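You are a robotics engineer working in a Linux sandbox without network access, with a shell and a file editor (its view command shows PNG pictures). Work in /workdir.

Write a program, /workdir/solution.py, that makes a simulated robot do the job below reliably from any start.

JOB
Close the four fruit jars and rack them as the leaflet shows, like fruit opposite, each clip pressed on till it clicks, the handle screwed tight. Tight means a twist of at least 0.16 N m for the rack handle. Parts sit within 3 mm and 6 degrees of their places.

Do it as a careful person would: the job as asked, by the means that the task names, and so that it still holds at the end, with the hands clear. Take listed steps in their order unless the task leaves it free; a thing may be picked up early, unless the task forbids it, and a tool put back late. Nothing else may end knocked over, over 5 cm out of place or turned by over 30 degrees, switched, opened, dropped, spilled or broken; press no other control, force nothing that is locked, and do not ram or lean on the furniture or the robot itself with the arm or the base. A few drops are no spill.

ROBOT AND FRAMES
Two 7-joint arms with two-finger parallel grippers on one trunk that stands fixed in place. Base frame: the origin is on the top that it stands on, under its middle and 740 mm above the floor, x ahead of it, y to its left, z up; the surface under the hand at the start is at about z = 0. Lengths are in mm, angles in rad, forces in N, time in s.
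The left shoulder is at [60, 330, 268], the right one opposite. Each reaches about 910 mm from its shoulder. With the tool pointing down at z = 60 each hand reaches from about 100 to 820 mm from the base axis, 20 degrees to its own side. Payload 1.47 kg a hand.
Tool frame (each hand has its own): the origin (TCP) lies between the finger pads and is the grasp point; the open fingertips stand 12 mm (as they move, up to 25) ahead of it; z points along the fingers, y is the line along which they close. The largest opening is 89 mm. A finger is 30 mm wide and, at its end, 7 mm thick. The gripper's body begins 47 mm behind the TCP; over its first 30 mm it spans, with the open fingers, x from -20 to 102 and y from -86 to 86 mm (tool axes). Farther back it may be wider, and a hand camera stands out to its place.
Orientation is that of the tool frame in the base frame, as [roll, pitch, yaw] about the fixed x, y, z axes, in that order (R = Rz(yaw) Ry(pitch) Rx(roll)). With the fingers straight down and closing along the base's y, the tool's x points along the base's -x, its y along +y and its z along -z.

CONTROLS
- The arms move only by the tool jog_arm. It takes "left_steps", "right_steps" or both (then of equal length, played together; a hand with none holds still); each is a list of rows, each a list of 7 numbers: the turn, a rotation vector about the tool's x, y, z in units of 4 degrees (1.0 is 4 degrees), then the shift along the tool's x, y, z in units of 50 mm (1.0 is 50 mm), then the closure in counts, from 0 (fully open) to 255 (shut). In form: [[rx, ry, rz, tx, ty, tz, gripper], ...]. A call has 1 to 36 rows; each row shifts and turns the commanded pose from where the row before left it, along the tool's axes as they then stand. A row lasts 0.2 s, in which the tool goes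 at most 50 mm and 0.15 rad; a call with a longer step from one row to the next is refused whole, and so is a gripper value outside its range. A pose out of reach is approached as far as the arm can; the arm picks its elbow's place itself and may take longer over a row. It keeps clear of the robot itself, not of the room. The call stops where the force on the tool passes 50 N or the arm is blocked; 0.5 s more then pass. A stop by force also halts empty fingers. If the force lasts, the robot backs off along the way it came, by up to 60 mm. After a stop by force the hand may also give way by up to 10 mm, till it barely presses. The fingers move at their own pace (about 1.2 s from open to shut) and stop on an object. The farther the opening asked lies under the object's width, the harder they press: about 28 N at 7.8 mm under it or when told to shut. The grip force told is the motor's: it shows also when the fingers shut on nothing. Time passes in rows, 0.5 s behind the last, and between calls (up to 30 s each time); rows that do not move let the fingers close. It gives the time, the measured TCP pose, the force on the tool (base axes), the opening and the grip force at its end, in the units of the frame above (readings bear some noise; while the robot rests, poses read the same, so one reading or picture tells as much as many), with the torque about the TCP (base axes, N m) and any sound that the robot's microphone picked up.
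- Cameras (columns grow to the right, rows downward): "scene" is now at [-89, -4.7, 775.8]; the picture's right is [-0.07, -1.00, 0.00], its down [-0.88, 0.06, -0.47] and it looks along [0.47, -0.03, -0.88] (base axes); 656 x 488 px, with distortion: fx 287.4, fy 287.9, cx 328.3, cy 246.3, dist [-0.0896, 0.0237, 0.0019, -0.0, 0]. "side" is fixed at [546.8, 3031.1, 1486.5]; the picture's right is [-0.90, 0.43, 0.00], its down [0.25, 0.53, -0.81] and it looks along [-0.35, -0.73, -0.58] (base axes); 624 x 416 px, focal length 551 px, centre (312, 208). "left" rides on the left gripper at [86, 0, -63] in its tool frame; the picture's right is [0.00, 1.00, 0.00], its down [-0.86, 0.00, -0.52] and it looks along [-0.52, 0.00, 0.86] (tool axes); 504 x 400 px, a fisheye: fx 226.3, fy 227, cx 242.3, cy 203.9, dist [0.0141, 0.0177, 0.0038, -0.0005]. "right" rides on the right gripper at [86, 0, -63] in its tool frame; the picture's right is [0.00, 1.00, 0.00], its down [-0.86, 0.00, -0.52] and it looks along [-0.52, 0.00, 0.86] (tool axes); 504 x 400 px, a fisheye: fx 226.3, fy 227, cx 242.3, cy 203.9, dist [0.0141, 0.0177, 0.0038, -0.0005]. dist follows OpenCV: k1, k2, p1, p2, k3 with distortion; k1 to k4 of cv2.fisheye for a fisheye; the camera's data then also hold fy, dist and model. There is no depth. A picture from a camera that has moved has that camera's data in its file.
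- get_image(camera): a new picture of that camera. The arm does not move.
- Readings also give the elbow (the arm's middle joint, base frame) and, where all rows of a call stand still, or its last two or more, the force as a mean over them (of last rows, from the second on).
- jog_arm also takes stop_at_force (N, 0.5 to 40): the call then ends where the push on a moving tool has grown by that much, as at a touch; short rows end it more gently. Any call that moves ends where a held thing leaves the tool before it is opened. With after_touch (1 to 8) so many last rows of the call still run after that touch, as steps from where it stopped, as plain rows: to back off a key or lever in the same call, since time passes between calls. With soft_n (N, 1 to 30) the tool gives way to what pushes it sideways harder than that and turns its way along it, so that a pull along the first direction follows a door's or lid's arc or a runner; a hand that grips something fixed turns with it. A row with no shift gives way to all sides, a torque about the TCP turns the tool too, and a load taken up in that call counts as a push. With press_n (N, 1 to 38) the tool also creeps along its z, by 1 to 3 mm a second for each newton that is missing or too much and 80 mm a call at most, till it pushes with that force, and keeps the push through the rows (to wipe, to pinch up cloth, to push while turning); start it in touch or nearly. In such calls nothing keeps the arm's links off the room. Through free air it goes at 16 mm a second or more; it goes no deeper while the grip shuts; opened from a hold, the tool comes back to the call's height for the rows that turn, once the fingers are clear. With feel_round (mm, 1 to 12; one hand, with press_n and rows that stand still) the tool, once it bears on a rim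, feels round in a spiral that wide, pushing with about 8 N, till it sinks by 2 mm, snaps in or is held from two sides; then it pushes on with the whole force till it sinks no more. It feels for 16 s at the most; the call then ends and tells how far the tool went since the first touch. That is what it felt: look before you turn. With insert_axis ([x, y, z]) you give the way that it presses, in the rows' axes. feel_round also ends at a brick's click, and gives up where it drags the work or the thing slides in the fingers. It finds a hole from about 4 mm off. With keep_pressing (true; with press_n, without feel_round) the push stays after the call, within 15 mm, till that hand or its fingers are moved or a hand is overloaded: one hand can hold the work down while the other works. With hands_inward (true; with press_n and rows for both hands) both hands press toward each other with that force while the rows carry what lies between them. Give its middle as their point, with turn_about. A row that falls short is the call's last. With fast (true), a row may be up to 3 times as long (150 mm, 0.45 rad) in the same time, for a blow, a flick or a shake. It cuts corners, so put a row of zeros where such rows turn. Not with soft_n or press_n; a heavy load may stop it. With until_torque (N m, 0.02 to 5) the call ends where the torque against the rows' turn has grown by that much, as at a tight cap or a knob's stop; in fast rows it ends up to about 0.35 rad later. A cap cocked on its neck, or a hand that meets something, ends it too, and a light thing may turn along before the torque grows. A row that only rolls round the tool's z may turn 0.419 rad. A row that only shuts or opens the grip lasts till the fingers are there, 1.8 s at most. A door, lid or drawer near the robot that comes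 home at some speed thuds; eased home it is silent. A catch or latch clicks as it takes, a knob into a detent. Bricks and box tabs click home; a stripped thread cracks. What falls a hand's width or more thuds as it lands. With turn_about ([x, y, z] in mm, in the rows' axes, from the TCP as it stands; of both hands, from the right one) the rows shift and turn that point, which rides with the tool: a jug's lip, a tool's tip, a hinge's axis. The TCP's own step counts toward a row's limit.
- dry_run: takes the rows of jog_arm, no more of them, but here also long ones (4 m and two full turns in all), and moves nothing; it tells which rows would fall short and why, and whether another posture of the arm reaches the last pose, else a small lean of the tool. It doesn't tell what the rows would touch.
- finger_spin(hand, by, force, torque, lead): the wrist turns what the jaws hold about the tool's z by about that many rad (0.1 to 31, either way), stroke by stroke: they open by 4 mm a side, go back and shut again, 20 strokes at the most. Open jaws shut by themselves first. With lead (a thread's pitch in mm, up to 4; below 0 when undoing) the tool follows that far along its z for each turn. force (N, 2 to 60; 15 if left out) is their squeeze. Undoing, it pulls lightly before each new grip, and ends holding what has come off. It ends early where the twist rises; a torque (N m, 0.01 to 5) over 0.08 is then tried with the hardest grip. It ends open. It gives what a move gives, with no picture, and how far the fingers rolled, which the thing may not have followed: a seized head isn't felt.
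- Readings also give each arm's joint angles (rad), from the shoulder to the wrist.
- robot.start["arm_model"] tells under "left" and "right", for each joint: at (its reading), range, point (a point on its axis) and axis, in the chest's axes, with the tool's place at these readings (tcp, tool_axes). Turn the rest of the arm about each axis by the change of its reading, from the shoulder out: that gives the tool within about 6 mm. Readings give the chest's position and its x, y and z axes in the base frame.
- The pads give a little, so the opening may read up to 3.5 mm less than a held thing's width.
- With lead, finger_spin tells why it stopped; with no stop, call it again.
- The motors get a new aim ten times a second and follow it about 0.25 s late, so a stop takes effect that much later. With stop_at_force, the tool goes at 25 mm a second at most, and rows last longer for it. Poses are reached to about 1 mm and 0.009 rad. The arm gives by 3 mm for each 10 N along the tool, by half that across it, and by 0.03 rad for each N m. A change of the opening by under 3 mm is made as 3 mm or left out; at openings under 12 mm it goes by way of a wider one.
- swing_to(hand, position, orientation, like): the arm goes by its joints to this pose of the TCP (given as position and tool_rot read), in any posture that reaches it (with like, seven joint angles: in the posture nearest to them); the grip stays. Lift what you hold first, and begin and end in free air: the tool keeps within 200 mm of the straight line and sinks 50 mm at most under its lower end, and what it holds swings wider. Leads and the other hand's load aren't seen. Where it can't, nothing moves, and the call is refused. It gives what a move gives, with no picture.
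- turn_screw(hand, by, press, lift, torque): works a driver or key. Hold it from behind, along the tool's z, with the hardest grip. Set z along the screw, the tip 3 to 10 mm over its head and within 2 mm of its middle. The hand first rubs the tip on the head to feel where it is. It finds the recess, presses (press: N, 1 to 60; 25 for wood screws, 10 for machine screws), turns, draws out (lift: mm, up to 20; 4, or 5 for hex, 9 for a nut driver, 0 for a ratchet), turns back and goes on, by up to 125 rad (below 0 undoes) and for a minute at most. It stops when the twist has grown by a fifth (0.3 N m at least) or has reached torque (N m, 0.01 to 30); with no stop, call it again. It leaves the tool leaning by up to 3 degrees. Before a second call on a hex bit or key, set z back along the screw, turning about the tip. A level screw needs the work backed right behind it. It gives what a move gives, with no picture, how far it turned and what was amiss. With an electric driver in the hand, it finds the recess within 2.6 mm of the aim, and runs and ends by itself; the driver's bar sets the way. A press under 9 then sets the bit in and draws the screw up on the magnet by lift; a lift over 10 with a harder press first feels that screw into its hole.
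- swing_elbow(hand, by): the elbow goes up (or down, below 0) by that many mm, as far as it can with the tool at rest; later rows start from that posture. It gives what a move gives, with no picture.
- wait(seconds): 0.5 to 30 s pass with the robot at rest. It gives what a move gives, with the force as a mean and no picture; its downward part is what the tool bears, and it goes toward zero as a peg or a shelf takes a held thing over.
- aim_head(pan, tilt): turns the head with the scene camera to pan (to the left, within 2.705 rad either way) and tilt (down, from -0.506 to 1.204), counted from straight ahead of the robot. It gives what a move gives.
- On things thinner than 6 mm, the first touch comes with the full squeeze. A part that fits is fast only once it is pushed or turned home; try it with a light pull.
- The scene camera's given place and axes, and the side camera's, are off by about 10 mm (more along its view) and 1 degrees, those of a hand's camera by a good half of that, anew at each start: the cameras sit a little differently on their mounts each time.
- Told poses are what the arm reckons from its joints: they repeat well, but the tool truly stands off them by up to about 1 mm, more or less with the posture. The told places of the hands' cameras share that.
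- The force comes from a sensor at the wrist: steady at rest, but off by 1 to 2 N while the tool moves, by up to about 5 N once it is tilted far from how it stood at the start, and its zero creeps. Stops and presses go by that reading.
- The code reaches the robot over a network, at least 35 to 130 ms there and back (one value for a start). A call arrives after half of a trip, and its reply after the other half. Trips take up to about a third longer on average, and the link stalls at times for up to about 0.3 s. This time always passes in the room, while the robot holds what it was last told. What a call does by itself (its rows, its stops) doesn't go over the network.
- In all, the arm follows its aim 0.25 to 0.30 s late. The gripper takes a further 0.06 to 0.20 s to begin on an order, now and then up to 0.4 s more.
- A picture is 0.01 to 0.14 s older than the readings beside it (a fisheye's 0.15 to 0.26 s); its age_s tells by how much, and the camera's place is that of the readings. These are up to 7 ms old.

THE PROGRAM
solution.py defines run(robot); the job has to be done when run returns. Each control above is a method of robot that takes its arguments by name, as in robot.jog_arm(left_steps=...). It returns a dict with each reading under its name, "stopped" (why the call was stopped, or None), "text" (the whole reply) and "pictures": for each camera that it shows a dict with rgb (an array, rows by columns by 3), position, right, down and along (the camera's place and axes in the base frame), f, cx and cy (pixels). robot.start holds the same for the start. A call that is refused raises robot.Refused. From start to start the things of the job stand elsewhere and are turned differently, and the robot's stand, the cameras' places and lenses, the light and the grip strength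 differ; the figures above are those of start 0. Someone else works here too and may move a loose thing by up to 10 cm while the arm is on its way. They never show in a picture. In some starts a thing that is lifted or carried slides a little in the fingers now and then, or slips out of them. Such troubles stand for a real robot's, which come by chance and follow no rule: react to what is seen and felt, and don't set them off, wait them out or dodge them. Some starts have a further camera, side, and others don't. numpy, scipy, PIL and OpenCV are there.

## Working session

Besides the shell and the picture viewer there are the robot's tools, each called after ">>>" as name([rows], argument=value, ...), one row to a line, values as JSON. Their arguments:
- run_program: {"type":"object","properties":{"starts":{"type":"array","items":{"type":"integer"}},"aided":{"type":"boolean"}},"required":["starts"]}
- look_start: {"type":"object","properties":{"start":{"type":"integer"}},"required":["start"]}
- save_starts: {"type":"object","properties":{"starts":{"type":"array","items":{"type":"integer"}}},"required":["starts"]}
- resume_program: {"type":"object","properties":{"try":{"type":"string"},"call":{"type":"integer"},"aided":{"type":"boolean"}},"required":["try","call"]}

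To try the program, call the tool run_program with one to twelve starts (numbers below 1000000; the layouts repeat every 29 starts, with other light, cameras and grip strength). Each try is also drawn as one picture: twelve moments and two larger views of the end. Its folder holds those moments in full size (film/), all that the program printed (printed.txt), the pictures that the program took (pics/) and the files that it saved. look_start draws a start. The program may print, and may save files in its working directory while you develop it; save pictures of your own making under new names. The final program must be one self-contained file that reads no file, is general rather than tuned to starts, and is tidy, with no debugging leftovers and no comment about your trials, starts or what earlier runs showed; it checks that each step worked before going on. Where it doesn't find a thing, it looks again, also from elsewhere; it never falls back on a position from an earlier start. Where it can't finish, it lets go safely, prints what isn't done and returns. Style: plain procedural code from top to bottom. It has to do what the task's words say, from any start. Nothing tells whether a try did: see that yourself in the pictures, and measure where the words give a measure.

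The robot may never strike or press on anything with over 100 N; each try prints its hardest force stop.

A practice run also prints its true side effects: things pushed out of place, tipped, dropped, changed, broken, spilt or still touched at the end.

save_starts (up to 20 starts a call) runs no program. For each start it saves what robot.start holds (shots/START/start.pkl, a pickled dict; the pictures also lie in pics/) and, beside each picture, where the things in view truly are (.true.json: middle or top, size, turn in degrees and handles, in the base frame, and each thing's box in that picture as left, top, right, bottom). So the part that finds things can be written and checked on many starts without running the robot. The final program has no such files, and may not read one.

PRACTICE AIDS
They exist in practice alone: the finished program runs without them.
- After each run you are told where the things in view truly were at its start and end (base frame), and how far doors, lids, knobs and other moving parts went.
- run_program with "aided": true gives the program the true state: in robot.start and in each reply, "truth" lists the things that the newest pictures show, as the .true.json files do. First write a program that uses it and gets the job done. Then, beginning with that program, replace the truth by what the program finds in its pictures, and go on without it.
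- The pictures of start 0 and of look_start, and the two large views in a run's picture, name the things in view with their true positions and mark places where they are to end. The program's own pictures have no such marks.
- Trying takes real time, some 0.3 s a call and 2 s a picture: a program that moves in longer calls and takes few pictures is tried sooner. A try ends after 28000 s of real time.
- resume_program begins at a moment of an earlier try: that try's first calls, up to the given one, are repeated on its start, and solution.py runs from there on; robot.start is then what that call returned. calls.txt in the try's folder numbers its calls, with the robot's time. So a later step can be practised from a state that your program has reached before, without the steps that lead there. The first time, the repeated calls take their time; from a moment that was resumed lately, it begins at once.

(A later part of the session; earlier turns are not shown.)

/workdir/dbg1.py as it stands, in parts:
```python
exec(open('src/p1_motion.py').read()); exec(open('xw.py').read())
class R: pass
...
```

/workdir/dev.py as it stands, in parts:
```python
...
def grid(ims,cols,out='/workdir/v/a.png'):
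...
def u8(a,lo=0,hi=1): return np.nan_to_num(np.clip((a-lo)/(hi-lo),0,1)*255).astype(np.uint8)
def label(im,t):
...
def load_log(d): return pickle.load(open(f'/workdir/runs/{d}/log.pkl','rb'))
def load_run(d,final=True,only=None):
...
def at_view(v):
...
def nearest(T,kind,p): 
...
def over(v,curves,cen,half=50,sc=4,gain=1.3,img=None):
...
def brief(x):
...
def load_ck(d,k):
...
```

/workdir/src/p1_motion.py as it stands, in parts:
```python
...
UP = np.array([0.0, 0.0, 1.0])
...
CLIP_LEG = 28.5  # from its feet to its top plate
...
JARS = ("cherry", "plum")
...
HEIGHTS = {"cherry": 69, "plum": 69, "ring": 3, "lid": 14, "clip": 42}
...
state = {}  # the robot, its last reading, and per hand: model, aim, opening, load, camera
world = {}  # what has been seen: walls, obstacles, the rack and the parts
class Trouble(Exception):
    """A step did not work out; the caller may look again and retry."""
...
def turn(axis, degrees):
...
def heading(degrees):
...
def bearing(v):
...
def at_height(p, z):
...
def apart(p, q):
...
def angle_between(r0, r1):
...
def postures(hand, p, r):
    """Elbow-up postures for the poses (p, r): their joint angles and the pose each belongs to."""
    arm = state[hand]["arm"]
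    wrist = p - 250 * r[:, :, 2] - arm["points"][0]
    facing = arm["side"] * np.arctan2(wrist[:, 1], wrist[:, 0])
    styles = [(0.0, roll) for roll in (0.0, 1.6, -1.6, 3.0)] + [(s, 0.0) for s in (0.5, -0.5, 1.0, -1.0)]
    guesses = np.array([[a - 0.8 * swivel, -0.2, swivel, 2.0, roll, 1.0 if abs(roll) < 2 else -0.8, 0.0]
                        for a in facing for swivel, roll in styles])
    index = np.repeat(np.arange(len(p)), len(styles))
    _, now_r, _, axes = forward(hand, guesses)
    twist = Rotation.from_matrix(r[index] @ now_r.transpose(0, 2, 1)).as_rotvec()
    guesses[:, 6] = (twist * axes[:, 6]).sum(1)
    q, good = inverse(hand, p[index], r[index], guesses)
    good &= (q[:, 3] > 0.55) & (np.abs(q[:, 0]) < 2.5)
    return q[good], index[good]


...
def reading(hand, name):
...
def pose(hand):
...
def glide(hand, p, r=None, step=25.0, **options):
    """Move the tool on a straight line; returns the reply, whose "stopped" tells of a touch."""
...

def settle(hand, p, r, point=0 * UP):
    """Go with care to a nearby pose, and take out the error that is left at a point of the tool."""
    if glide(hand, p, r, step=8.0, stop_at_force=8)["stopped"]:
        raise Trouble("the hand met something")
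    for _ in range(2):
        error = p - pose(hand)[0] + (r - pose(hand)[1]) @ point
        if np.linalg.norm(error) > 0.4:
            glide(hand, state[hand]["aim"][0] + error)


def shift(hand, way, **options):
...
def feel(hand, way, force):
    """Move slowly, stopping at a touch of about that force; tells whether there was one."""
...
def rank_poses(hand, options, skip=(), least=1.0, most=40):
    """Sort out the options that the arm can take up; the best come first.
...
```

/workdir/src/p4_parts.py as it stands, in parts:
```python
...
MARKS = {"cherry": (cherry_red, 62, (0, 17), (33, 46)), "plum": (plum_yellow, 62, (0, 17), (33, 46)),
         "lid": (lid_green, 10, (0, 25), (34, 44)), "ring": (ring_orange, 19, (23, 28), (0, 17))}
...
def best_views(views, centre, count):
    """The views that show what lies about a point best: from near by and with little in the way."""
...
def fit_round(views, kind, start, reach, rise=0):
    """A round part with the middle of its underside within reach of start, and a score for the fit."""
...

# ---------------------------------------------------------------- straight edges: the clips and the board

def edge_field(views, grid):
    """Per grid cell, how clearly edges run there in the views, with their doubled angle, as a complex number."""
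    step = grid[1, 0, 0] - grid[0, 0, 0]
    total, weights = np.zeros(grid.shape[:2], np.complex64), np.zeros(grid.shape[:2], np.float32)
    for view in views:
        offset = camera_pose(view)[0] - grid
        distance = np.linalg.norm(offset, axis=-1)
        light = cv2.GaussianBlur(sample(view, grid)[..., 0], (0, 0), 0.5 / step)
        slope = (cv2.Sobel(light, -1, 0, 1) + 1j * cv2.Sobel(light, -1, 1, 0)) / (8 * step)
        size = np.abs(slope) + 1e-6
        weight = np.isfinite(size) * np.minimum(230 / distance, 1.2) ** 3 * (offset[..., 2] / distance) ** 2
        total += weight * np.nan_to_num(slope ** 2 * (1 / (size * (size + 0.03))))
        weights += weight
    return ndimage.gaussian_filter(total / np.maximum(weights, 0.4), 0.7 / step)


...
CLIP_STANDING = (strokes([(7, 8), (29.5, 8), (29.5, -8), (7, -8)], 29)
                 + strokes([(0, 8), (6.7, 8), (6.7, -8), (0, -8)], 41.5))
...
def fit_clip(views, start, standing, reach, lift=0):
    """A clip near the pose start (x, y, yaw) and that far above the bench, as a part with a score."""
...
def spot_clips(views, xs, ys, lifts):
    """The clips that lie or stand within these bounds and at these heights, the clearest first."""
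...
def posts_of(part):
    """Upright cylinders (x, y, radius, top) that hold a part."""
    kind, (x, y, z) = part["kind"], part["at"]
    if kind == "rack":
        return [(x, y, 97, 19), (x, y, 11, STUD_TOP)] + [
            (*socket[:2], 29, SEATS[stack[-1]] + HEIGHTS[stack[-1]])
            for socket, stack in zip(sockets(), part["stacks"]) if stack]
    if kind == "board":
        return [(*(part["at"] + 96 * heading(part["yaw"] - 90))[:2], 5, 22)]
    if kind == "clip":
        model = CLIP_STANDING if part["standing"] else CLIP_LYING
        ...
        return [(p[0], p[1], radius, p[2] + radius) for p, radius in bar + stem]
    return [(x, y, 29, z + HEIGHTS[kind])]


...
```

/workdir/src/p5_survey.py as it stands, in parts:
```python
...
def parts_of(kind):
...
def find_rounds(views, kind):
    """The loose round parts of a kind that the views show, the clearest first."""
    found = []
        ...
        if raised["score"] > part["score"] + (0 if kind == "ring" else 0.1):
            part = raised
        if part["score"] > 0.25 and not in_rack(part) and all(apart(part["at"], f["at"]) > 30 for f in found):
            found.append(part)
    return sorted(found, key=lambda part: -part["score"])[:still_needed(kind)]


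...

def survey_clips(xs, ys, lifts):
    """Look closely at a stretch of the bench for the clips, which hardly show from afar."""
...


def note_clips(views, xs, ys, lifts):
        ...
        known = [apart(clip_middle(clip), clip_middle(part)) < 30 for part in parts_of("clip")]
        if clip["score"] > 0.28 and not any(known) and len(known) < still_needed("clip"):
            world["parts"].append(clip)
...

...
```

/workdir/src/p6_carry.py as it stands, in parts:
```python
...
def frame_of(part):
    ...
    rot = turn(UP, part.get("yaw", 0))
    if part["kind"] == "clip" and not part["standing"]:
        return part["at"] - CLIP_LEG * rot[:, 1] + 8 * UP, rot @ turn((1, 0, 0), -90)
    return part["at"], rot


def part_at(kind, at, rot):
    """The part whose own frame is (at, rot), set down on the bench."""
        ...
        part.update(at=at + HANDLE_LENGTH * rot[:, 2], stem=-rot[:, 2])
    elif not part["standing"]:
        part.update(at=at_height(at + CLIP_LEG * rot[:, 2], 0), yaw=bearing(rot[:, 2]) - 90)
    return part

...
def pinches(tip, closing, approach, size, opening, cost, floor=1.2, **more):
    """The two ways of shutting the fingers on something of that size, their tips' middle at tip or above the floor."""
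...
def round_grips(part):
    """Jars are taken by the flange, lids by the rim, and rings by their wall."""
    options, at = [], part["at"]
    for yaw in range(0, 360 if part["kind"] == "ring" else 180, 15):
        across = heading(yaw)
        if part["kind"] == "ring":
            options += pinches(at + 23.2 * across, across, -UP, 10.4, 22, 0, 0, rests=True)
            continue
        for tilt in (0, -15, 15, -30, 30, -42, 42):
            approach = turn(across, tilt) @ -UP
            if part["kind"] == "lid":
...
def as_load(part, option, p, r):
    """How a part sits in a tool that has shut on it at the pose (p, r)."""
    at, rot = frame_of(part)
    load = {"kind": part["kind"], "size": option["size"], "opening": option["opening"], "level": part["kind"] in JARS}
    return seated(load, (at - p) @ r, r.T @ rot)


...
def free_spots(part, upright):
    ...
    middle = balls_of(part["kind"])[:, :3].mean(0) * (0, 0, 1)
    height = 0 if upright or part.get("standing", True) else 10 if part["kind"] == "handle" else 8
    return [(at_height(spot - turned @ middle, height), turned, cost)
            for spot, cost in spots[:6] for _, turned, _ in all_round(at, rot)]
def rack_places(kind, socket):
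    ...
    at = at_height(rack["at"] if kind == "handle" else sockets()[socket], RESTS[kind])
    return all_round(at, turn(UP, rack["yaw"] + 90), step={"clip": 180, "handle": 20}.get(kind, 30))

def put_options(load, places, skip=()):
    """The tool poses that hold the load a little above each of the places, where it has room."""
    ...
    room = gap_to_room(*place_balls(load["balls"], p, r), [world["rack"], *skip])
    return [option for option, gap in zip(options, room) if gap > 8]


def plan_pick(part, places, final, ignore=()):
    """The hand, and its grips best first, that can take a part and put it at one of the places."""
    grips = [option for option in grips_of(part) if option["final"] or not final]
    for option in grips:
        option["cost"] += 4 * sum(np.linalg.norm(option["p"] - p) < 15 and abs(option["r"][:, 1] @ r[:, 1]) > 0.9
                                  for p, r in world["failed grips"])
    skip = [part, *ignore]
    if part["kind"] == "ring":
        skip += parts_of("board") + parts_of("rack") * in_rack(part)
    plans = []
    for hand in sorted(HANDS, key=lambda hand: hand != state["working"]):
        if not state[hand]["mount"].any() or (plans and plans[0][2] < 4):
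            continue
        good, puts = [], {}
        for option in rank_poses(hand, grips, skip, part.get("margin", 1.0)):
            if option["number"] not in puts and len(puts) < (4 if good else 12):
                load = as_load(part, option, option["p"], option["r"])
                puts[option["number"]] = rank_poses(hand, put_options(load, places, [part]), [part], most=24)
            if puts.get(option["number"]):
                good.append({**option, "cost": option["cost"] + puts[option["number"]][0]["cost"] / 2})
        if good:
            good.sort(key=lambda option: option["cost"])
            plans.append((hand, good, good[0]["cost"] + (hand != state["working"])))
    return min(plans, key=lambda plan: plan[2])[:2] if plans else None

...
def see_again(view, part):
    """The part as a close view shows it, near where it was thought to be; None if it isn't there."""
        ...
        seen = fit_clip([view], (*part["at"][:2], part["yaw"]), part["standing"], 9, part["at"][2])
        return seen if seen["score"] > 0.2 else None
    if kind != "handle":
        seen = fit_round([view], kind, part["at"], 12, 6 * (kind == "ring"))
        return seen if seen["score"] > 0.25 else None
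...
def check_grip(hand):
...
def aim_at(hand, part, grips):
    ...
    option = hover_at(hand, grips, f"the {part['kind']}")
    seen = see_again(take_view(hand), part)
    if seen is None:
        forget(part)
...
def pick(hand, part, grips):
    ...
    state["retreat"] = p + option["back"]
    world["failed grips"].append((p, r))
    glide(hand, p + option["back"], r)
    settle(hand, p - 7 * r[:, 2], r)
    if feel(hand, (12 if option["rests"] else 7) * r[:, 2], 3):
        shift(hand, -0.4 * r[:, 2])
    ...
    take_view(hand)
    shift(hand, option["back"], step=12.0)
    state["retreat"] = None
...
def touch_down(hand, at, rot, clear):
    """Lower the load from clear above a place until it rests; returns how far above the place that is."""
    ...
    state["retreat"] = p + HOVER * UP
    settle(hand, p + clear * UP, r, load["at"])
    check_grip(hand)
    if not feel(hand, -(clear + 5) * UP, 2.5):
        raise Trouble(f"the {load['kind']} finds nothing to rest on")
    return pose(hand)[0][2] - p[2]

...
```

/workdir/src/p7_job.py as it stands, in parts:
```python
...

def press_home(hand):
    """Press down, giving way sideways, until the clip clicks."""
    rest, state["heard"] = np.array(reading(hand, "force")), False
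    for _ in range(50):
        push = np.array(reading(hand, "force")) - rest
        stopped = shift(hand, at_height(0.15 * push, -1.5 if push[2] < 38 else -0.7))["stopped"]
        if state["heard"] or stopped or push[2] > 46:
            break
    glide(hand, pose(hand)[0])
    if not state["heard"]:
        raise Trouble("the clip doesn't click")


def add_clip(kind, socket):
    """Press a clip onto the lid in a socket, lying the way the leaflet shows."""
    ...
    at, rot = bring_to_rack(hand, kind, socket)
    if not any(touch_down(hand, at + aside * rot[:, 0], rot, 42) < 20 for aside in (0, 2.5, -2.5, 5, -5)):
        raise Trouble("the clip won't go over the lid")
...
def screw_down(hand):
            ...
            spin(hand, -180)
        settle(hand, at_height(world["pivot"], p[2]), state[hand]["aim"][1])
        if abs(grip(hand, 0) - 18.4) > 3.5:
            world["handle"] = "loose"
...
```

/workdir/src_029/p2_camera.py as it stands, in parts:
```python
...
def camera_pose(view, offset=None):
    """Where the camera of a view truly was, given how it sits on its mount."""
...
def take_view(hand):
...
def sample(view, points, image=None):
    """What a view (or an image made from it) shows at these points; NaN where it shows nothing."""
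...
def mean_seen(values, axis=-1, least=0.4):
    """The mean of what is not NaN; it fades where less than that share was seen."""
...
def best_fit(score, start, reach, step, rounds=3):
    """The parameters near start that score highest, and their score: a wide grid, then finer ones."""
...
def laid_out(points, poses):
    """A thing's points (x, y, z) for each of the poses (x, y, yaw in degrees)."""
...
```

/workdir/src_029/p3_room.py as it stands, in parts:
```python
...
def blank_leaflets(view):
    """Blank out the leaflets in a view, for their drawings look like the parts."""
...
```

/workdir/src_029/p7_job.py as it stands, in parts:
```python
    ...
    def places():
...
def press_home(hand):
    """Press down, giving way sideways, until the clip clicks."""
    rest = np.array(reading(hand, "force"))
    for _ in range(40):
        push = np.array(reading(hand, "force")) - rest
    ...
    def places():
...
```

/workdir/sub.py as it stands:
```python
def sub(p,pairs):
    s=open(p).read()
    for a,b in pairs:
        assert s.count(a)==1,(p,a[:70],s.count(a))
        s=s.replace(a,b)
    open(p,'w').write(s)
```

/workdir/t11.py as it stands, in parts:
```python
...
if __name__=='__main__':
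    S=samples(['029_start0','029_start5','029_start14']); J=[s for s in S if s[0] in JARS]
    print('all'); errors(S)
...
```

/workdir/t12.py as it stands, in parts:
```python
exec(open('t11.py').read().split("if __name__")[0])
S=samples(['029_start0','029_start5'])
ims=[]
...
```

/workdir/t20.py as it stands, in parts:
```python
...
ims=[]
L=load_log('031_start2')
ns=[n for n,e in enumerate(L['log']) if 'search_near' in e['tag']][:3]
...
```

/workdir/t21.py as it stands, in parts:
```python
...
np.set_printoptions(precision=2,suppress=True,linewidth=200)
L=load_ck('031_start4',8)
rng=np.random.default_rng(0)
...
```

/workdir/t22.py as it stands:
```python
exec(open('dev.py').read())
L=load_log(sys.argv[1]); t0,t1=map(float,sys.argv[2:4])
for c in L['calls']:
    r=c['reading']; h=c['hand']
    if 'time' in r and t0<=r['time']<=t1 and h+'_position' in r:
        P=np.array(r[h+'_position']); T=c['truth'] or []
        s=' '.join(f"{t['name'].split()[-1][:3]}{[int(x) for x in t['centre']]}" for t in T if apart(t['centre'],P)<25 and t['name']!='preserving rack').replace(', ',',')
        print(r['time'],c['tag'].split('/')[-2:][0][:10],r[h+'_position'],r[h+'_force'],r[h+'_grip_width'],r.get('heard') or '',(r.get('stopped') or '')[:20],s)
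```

```bash
cd /workdir
cat > t25.py <<'E'
exec(open('dev.py').read())
W=[1,0]
def edge_field(views, grid):
    step = grid[1, 0, 0] - grid[0, 0, 0]
    total, weights = np.zeros(grid.shape[:2], np.complex64), np.zeros(grid.shape[:2], np.float32)
    for view in views:
        offset = camera_pose(view)[0] - grid
        distance = np.linalg.norm(offset, axis=-1)
        col=sample(view, grid)
        image = cv2.GaussianBlur(np.dstack([col[...,0]*W[0],(col[...,2]+0.5*col[...,1])*W[1]]), (0, 0), 0.5 / step)
        slope = (cv2.Sobel(image, -1, 0, 1) + 1j * cv2.Sobel(image, -1, 1, 0)) / (8 * step)
        size = np.linalg.norm(slope,axis=-1) + 1e-6
        weight = np.isfinite(size) * np.minimum(230 / distance, 1.2) ** 3 * (offset[..., 2] / distance) ** 2
        total += weight * np.nan_to_num((slope ** 2).sum(-1) * (1 / (size * (size + 0.03))))
        weights += weight
    return ndimage.gaussian_filter(total / np.maximum(weights, 0.4), 0.7 / step)
WS=[(1,0),(1,0.7),(1,1.2),(0.7,1.2)]
for d in ('031_start6','031_start1','031_start0','031_start2','031_start3','031_start4','029_start5','029_start14'):
    L=load_log(d)
    ns=[n for n,e in enumerate(L['log']) if (e['tag'].endswith('aim_at/take_view') and 'add_clip' in e['tag']) or ('survey_clips' in e['tag'] and n<40)]
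    V=load_run(d,only=lambda n,e:n in ns); S=[blank_leaflets(v) for v in V if 'survey_clips' in v['tag']]
    print(d,len(S))
    for w in WS:
        W[:]=w; out=[]; world['rack']['at']=S[0]['parts'][0]['at']
        cl=spot_clips(S,(0,710),(-world['bench']['edge']-30,50),(0,))
        for v in V:
            if 'aim_at' not in v['tag']: continue
            p,r=v['pose']; c=min((c for c in v['parts'] if c['kind']=='clip'),key=lambda c:apart(c['at'],p+85*r[:,2]))
            s=fit_clip([v],(*c['at'][:2],c['yaw']),c['standing'],9); out.append(f"{'S'*int(c['standing'])}{s['score']*100:.0f}")
        print('  ',w,' '.join(f"{'S'*c['standing']}{c['score']*100:.0f}" for c in cl[:7]),'|',' '.join(out[:12]))
E
python3 t25.py
```

```text
031_start6 8
   (1, 0) 49 48 45 45 21 18 S17 | 63 41 S19 S21 30 28 40 S20 S19 S18 S20 S19
   (1, 0.7) 50 50 48 47 22 S17 17 | 65 43 S39 S38 35 30 41 S38 S39 S38 S38 S38
   (1, 1.2) 52 51 51 49 21 17 S17 | 66 45 S47 S46 39 31 42 S46 S47 S46 S46 S47
   (0.7, 1.2) 50 49 49 46 19 17 17 | 64 42 S48 S46 38 29 38 S47 S48 S47 S46 S48
031_start1 8
   (1, 0) 56 50 43 40 17 S15 15 | 44 S1 54 S29 48 S33 49 54 S35 52 S37
   (1, 0.7) 58 53 48 43 20 S19 18 | 48 S1 56 S47 51 S48 50 57 S44 54 S45
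   (1, 1.2) 59 55 52 46 S22 19 19 | 51 S1 58 S54 53 S54 51 59 S50 54 S51
   (0.7, 1.2) 57 53 50 45 S23 20 18 | 50 S1 54 S54 51 S54 48 57 S50 51 S52
031_start0 9
   (1, 0) 59 58 52 47 23 23 S18 | 42 S31 62 52 S39 43 S38 12 47 S45
   (1, 0.7) 60 59 55 50 26 23 S19 | 47 S44 62 55 S53 48 S53 12 49 S52
   (1, 1.2) 61 60 56 52 28 25 S19 | 47 S50 63 57 S58 51 S58 12 50 S56
   (0.7, 1.2) 59 58 55 51 29 24 S21 | 44 S51 61 55 S57 50 S57 11 48 S55
031_start2 12
   (1, 0) 55 53 49 48 26 S21 17 | 
   (1, 0.7) 56 55 52 51 S26 26 S21 | 
   (1, 1.2) 57 57 55 53 S28 23 S21 | 
   (0.7, 1.2) 55 55 53 51 S29 22 S18 | 
031_start3 12
   (1, 0) 57 53 42 41 20 19 16 | 
   (1, 0.7) 59 55 46 43 S27 26 20 | 
   (1, 1.2) 60 57 48 44 S30 29 20 | 
   (0.7, 1.2) 58 55 47 42 S29 29 19 | 
031_start4 10
   (1, 0) 52 51 50 S34 S19 16 15 | 
   (1, 0.7) 55 54 52 S41 25 25 S20 | 
   (1, 1.2) 56 55 54 S45 27 26 24 | 
   (0.7, 1.2) 55 54 53 S44 26 25 23 | 
029_start5 0Traceback (most recent call last):
  File "/workdir/t25.py", line 24, in <module>
    W[:]=w; out=[]; world['rack']['at']=S[0]['parts'][0]['at']
                                        ~^^^
IndexError: list index out of range
```

```bash
cd /workdir && python3 - <<'E'
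from sub import sub
sub('src/p4_parts.py',[('''        light = cv2.GaussianBlur(sample(view, grid)[..., 0], (0, 0), 0.5 / step)
        slope = (cv2.Sobel(light, -1, 0, 1) + 1j * cv2.Sobel(light, -1, 1, 0)) / (8 * step)
        size = np.abs(slope) + 1e-6
''','''        image = cv2.GaussianBlur(sample(view, grid) @ LIGHT_AND_WARMTH, (0, 0), 0.5 / step)
        slope = (cv2.Sobel(image, -1, 0, 1) + 1j * cv2.Sobel(image, -1, 1, 0)) / (8 * step)
        size = np.linalg.norm(slope, axis=-1) + 1e-6
'''),('np.nan_to_num(slope ** 2 * (1 / (size * (size + 0.03))))','np.nan_to_num((slope ** 2).sum(-1) * (1 / (size * (size + 0.03))))'),
('''def edge_field(views, grid):''','''LIGHT_AND_WARMTH = np.array([(1, 0), (0, 0.5), (0, 1)], np.float32)


def edge_field(views, grid):''')])
sub('src/p5_survey.py',[('clip["score"] > 0.28','clip["score"] > 0.34')])
E
cat > t20.py <<'E'
exec(open('dev.py').read())
ims=[]
for d in ('031_start6','031_start1','031_start0'):
    L=load_log(d)
    ns=[n for n,e in enumerate(L['log']) if e['tag'].endswith('pick/take_view') and 'add_clip' in e['tag'] and e['load']['opening']==28 and e['load']['size']==14.8]
    V=load_run(d,only=lambda n,e:n in ns)
    for v in V:
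        at_view(v); p,r=v['pose']; ld=v['load']; c=part_at('clip',p+r@ld['at'],r@ld['rot'])
        s=fit_clip([v],(*c['at'][:2],c['yaw']),True,4)
        t=nearest(v['truth'],'clip',c['at']+20*UP) 
        print(d,v['n'],'assumed',brief((c['at']-p)@r),'fit',brief((s['at']-p)@r),brief(s['yaw']-c['yaw']),brief(s['score']),'true',brief((t['centre']-p)@r))
        pts=laid_out(np.concatenate([q for q,_ in CLIP_STANDING]),np.array([[*s['at'][:2],s['yaw']]]))[0][::3]
        im=over(v,[pts],c['at']+30*UP,70,2.4); m=over(v,[],c['at']+30*UP,70,2.4,1,u8(np.isnan(v['colour'][...,0])*1.0)); im[...,2]|=m[...,2]//2
        ims.append(label(im,f"{d[-1]} {v['n']} {s['score']:.2f}"))
grid(ims,5)
E
python3 t20.py
```

```text
031_start6 85 assumed [-0.00 -0.00 55.2] fit [-0.13 -1.08 55.2] -0.48 0.08 true [-0.37 -0.12 34.2]
031_start6 117 assumed [-0.00 0.00 55.4] fit [-0.27 -0.36 55.4] 0.19 0.08 true [-0.70 -0.04 34.4]
031_start1 88 assumed [-0.00 -0.00 55.6] fit [-0.47 -0.38 55.6] -0.19 0.10 true [-1.43 -0.14 34.6]
031_start1 93 assumed [0.00 0.00 55.5] fit [-0.48 0.11 55.5] 0.19 0.10 true [-1.41 -0.30 34.5]
031_start1 100 assumed [0.00 0.00 55.4] fit [1.29 0.16 55.4] 0.19 0.13 true [-1.04 -0.07 34.4]
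031_start1 105 assumed [0.00 -0.00 55.2] fit [2.4 -0.19 55.2] 0.29 0.12 true [-30.2 -130.0 -23.9]
031_start0 80 assumed [-0.00 -0.00 54.3] fit [1.00 0.13 54.3] 0.00 0.13 true [0.05 0.98 33.3]
031_start0 87 assumed [-0.00 0.00 54.5] fit [0.51 0.14 54.5] 1.01 0.11 true [1.07 0.10 33.5]
031_start0 92 assumed [-0.00 -0.00 54.2] fit [1.00 0.21 54.2] 0.91 0.11 true [74.2 154.0 -24.3]
031_start0 99 assumed [0.00 0.00 54.4] fit [1.02 0.18 54.4] -0.29 0.11 true [1.27 -0.08 33.4]
```

View /workdir/v/a.png

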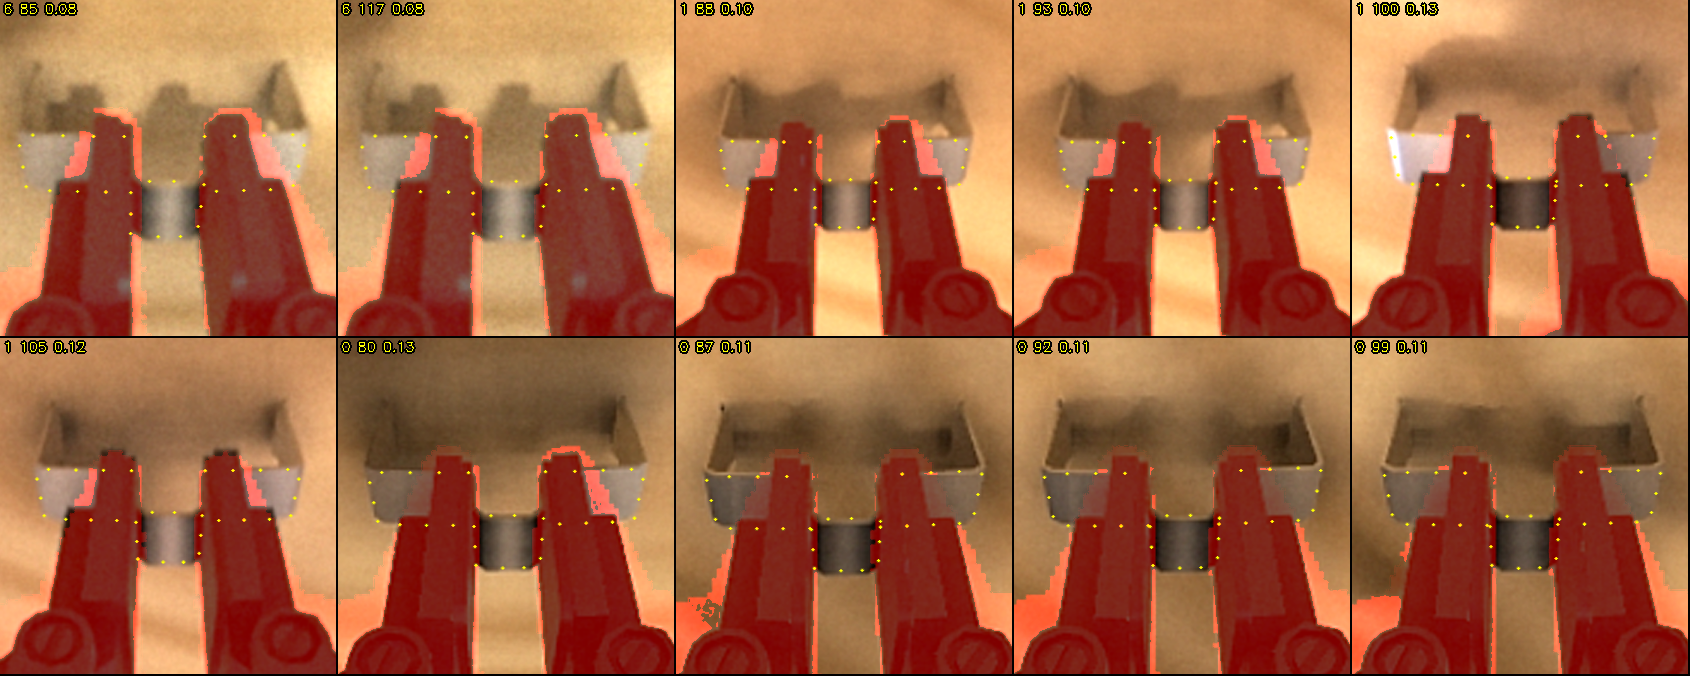

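```bash
cd /workdir && cp -r src src_031 && python3 - <<'E'
from sub import sub
sub('src/p1_motion.py',[
('''    styles = [(0.0, roll) for roll in (0.0, 1.6, -1.6, 3.0)] + [(s, 0.0) for s in (0.5, -0.5, 1.0, -1.0)]
''','''    styles = [(0.0, 0.0)] + [(s * swivel, s * roll) for s in (1, -1)
                             for swivel, roll in ((0, 1.6), (0.5, 0), (1.0, 0), (0.8, -2.8), (1.3, -2.6))]
'''),
('''def settle(hand, p, r, point=0 * UP):
    """Go with care to a nearby pose, and take out the error that is left at a point of the tool."""
    if glide(hand, p, r, step=8.0, stop_at_force=8)["stopped"]:
        raise Trouble("the hand met something")
''','''def settle(hand, p, r, point=0 * UP):
    """Go with care to a nearby pose, exact at a point of the tool; tells whether the way there was free."""
    if glide(hand, p, r, step=8.0, stop_at_force=8)["stopped"]:
        return False
'''),
('''            glide(hand, state[hand]["aim"][0] + error)
''','''            glide(hand, state[hand]["aim"][0] + error)
    return True
'''),
])
sub('src/p4_parts.py',[
('''# ---------------------------------------------------------------- straight edges''','''def fit_fallen_jar(views, kind, start, reach, spread):
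    """A jar on its side near the pose start (x, y, bearing of its mouth), as a part with a score."""
    angles = np.radians(np.arange(-60, 61, 15))
    arc = lambda radius, *xs: np.array([(x, radius * np.sin(a), 27.5 + radius * np.cos(a)) for x in xs for a in angles])
    sides = lambda y: np.array([(x, side * y, 27.5) for x in range(-22, 19, 5) for side in (-1, 1)])
    fruit = MARKS[kind][0]
    probes = [(fruit, 0.3, arc(24, -23, -21, 17, 19), arc(24, -31, -29, 28, 30)),
              (fruit, 0.3, np.r_[sides(20), sides(22)], np.r_[sides(28), sides(30)]),
              (greenness, 0.4, np.r_[arc(28, 26.5, 29), arc(21, 37)], np.r_[arc(24, -26, -28), arc(21, -36)])]
    views = best_views(views, at_height(start, 30), 3) or views[:1]
    images = [(view, np.clip(colour(view), 0, 1), *rest) for view in views for colour, *rest in probes]

    def score(poses):
        return sum(weight * (mean_seen(sample(view, laid_out(inner, poses), image))
                             - mean_seen(sample(view, laid_out(outer, poses), image)))
                   for view, image, weight, inner, outer in images) / len(views)

    best, fit = best_fit(score, start, (reach, reach, spread), (3, 3, 10))
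    return {"kind": kind, "at": at_height(best, 0), "yaw": best[2], "standing": False, "score": fit}


# ---------------------------------------------------------------- straight edges'''),
('''    return [(x, y, 29, z + HEIGHTS[kind])]
''','''    if not part.get("standing", True):
        middles = np.array([(along, side, 0) for along in (-17, 5, 27) for side in (-15, 15)])
        return [(px, py, 16, 58) for px, py, _ in part["at"] + middles @ turn(UP, part["yaw"]).T]
    return [(x, y, 29, z + HEIGHTS[kind])]
'''),
])
sub('src/p5_survey.py',[
('''            part = raised
''','''            part = raised
        if kind in JARS and part["score"] < 0.4:
            fallen = fit_fallen_jar(views, kind, at_height(place, 0), 21, 180)
            part = fallen if fallen["score"] > max(part["score"], 0.4) else part
'''),
])
sub('src/p6_carry.py',[
('''    if part["kind"] == "clip" and not part["standing"]:
        return part["at"] - CLIP_LEG * rot[:, 1] + 8 * UP, rot @ turn((1, 0, 0), -90)
    return part["at"], rot
''','''    if part.get("standing", True):
        return part["at"], rot
    if part["kind"] == "clip":
        return part["at"] - CLIP_LEG * rot[:, 1] + 8 * UP, rot @ turn((1, 0, 0), -90)
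    return part["at"] - 29 * rot[:, 0] + 26 * UP, rot @ turn((0, 1, 0), 87)
'''),
('''    elif not part["standing"]:
        part.update(at=at_height(at + CLIP_LEG * rot[:, 2], 0), yaw=bearing(rot[:, 2]) - 90)
''','''    elif not part["standing"]:
        part.update(at=at_height(at + CLIP_LEG * rot[:, 2], 0), yaw=bearing(rot[:, 2]) - 90 * (kind == "clip"))
'''),
('''    options, at = [], part["at"]
    for yaw in range(0, 360 if''','''    options, at = [], part["at"]
    if not part.get("standing", True):
        mouth, across = heading(part["yaw"]), heading(part["yaw"] + 90)
        for tilt in (30, 22, 10, 0, -25):
            approach = turn(across, tilt) @ -UP
            options += pinches(at - 2 * mouth + 27.5 * UP + 11 * approach, across, approach, 52, 72, (30 - tilt) / 20)
        return options
    for yaw in range(0, 360 if'''),
('''    load = {"kind": part["kind"], "size": option["size"], "opening": option["opening"], "level": part["kind"] in JARS}
''','''    load = {"kind": part["kind"], "size": option["size"], "opening": option["opening"],
            "level": part["kind"] in JARS and part.get("standing", True)}
'''),
('''    height = 0 if upright or part.get("standing", True) else 10 if part["kind"] == "handle" else 8
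''','''    height = 0 if upright or part.get("standing", True) else {"handle": 10, "clip": 8}.get(part["kind"], 26)
'''),
('''step={"clip": 180, "handle": 20}.get(kind, 30))''','''step=180 if kind == "clip" else 20)'''),
('''    return [option for option, gap in zip(options, room) if gap > 8]
''','''    return [option for option, gap in zip(options, room) if gap > 8]


def style_of(load):
    """What matters about a grip when the part may be put down turned any way."""
    return (load["opening"], *np.round(load["at"] / 4), *np.round(load["rot"][:, 2] * 10))


def plan_hand(hand, part, grips, places, skip):
    """The grips, best first, with which this hand can take a part and put it at one of the places."""
    puts, good = {}, []
    for _ in range(5):
        ranked = rank_poses(hand, grips, skip, part.get("margin", 1.0))
        for option in ranked:
            style = style_of(option["load"])
            if style not in puts and not (good and sum(map(bool, puts.values())) >= 3):
                puts[style] = rank_poses(hand, put_options(option["load"], places, [part]), [part], most=24)
            if puts.get(style):
                onward = min(put["cost"] / 2 + 0.5 * max(0, abs(put["q"][4] - option["q"][4]) - 1.5) ** 2
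                             * (1 + 4 * option["load"]["level"]) for put in puts[style])
                good.append({**option, "cost": option["cost"] + onward})
        if not ranked or any(option["cost"] < 7 for option in good):
            break
        grips = [option for option in grips if style_of(option["load"]) not in puts]
        puts = {}
    return sorted(good, key=lambda option: option["cost"])
'''),
('''        option["cost"] += 4 * sum(np.linalg.norm(option["p"] - p) < 15 and abs(option["r"][:, 1] @ r[:, 1]) > 0.9
                                  for p, r in world["failed grips"])
''','''        option["load"] = as_load(part, option, option["p"], option["r"])
        option["cost"] += sum(3 * (abs(option["r"][:, 1] @ r[:, 1]) > 0.9) + 2 * (angle_between(option["r"], r) < 25)
                              for p, r in world["failed grips"] if np.linalg.norm(option["p"] - p) < 15)
'''),
('''        good, puts = [], {}
        for option in rank_poses(hand, grips, skip, part.get("margin", 1.0)):
            if option["number"] not in puts and len(puts) < (4 if good else 12):
                load = as_load(part, option, option["p"], option["r"])
                puts[option["number"]] = rank_poses(hand, put_options(load, places, [part]), [part], most=24)
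            if puts.get(option["number"]):
                good.append({**option, "cost": option["cost"] + puts[option["number"]][0]["cost"] / 2})
        if good:
            good.sort(key=lambda option: option["cost"])
''','''        good = plan_hand(hand, part, grips, places, skip)
        if good:
'''),
('''        return seen if seen["score"] > 0.2 else None
    if kind != "handle":
''','''        return seen if seen["score"] > 0.24 else None
    if kind in JARS and not part.get("standing", True):
        seen = fit_fallen_jar([view], kind, (*part["at"][:2], part["yaw"]), 9, 20)
        return seen if seen["score"] > 0.3 else None
    if kind != "handle":
'''),
('''    seen = see_again(take_view(hand), part)
''','''    world["failed grips"].append((option["p"], option["r"]))
    seen = see_again(take_view(hand), part)
'''),
('''    world["failed grips"].append((p, r))
    glide(hand, p + option["back"], r)
    settle(hand, p - 7 * r[:, 2], r)
    if feel(''','''    glide(hand, p + option["back"], r)
    if settle(hand, p - 7 * r[:, 2], r) and feel('''),
('''    take_view(hand)
    shift(hand, option["back"], step=12.0)''','''    shift(hand, option["back"], step=12.0)'''),
('''    settle(hand, p + clear * UP, r, load["at"])
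    check_grip(hand)
    if not feel(hand, -(clear + 5) * UP, 2.5):
        raise Trouble(f"the {load['kind']} finds nothing to rest on")
''','''    rests = not settle(hand, p + clear * UP, r, load["at"]) or feel(hand, -(clear + 5) * UP, 2.5)
    check_grip(hand)
    if not rests:
        raise Trouble(f"the {load['kind']} finds nothing to rest on")
'''),
])
sub('src/p7_job.py',[
('''def press_home(hand):
    """Press down, giving way sideways, until the clip clicks."""
    rest, state["heard"] = np.array(reading(hand, "force")), False
    for _ in range(50):
        push = np.array(reading(hand, "force")) - rest
        stopped = shift(hand, at_height(0.15 * push, -1.5 if push[2] < 38 else -0.7))["stopped"]
        if state["heard"] or stopped or push[2] > 46:
            break
    glide(hand, pose(hand)[0])
    if not state["heard"]:
        raise Trouble("the clip doesn't click")
''','''def press_home(hand, rest, across):
    """Press the clip down until it clicks; if it doesn't, nudge it sideways and press again."""
    state["heard"] = False
    for nudge in (1.5, -3, 4.5, -6, 3):
        for _ in range(40):
            push = np.array(reading(hand, "force")) - rest
            stopped = shift(hand, at_height(0.15 * push, -1.5 if push[2] < 38 else -0.7))["stopped"]
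            if state["heard"] or stopped or push[2] > 45:
                break
        glide(hand, pose(hand)[0])
        if state["heard"]:
            return
        shift(hand, nudge * across)
    holds = shift(hand, 7 * UP, step=2.0)[f"{hand}_force"][2] < rest[2] - 1.4
    if not holds:
        raise Trouble("the clip doesn't click")
    feel(hand, -9 * UP, 5)
'''),
('''    if not any(touch_down(hand, at + aside * rot[:, 0], rot, 42)''','''    rest = np.array(reading(hand, "force"))
    if not any(touch_down(hand, at + aside * rot[:, 0], rot, 42)'''),
('    press_home(hand)\n','    press_home(hand, rest, rot[:, 1])\n'),
('''        settle(hand, at_height(world["pivot"], p[2]), state[hand]["aim"][1])
''','''        settle(hand, at_height(world["pivot"], p[2]), state[hand]["aim"][1])
'''),
])
E
cat > t26.py <<'E'
exec(open('dev.py').read())
L=load_log('031_start2'); ns=[n for n,e in enumerate(L['log']) if 'search_near' in e['tag']][:3]
V=load_run('031_start2',only=lambda n,e:n in ns or 'overview' in e['tag'] and n>30 and n<48)
S=[v for v in V if 'search_near' in v['tag']]; W=[blank_leaflets(v) for v in V if 'overview' in v['tag']][:8]
for vs in (S,W,S[:1],S[1:2],S[2:]):
    t=time.time(); print(brief(find_rounds(vs,'cherry')),round(time.time()-t,1), [ (brief(fit_round(vs,'cherry',np.array([341,60,0.]),8)['score']))],brief(fit_fallen_jar(vs,'cherry',(381,-30,0),21,180)))
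print([brief(fit_fallen_jar(W,'plum',at_height(p['at'],0),21,180)) for p in parts_of('plum')])
E
python3 t26.py
```

```text
[{cherry [381.1 -29.4 0.00] score=0.57}] 1.2 ['0.16'] {cherry [394.0 -29.5 0.00] yaw=174.0 standing=False score=0.43}
[{cherry [330.6 61.0 0.00] yaw=45.0 standing=False score=0.41}] 1.5 ['0.15'] {cherry [371.6 -8.6 0.00] yaw=-4.6 standing=False score=0.04}
[{cherry [381.2 -29.3 0.00] score=0.56}] 0.5 ['0.22'] {cherry [394.0 -27.7 0.00] yaw=166.0 standing=False score=0.49}
[{cherry [337.5 56.1 0.00] yaw=49.4 standing=False score=0.45}] 0.2 ['0.20'] {cherry [393.5 -35.5 0.00] yaw=-182.4 standing=False score=0.48}
[{cherry [381.4 -29.5 0.00] score=0.78}] 0.4 ['0.24'] {cherry [377.3 -28.5 0.00] yaw=-15.0 standing=False score=0.47}
['{plum [465.0 -94.4 0.00] yaw=-81.8 standing=False score=0.37}']
```

```bash
cd /workdir && cat > t20.py <<'E'
exec(open('dev.py').read())
L=load_log('031_start2'); ns=[n for n,e in enumerate(L['log']) if 'search_near' in e['tag']][:3]
V=load_run('031_start2',only=lambda n,e:n in ns); ims=[]
P=[t['centre'] for t in V[0]['truth'] if 'plum' in t['name']][0]
for v in V[:2]:
    for c in ([341,60,28],P):
        ims.append(over(v,[],c,45,2.5,1.1))
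        for f in (lambda v:(v['colour'][...,0]+1.5)/2,lambda v:(v['colour'][...,1]+.5),lambda v:(v['colour'][...,2]+.5)/1.5,cherry_red if c is not P else plum_yellow,greenness): ims.append(over(v,[],c,45,2.5,1,u8(f(v))))
grid(ims,6)
v=V[0]
for y in range(-30,31,6): print(y,[np.round(sample(v,np.array([[337,56,0]])+heading(45)*x+heading(135)*y+UP*(27.5+np.sqrt(max(0,24**2-y*y))))[0],2).tolist() for x in (-12,8)])
E
python3 t20.py
```

```text
-30 [[0.009999999776482582, -0.05000000074505806, -0.10000000149011612], [-0.10999999940395355, -0.019999999552965164, -0.05999999865889549]]
-24 [[-0.3400000035762787, 0.03999999910593033, -0.029999999329447746], [-0.23000000417232513, -0.009999999776482582, -0.019999999552965164]]
-18 [[-0.5600000023841858, 0.4000000059604645, -0.17000000178813934], [-0.6200000047683716, 0.25, -0.17000000178813934]]
-12 [[-0.5600000023841858, 0.3100000023841858, -0.23000000417232513], [-0.5199999809265137, 0.3799999952316284, -0.2199999988079071]]
-6 [[0.07999999821186066, -0.09000000357627869, -0.3199999928474426], [-0.1599999964237213, 0.009999999776482582, -0.25999999046325684]]
0 [[0.019999999552965164, -0.05000000074505806, -0.28999999165534973], [0.6800000071525574, -0.23000000417232513, -0.3499999940395355]]
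6 [[-0.25, 0.1599999964237213, -0.3199999928474426], [0.019999999552965164, 0.18000000715255737, -0.30000001192092896]]
12 [[-0.17000000178813934, 0.019999999552965164, -0.3499999940395355], [-0.07000000029802322, 0.18000000715255737, -0.36000001430511475]]
18 [[-0.30000001192092896, 0.07000000029802322, -0.03999999910593033], [-0.5199999809265137, 0.23000000417232513, -0.2199999988079071]]
24 [[0.009999999776482582, -0.029999999329447746, -0.029999999329447746], [-0.38999998569488525, 0.15000000596046448, -0.07999999821186066]]
30 [[0.2800000011920929, -0.05000000074505806, -0.03999999910593033], [0.10999999940395355, 0.0, -0.019999999552965164]]
```

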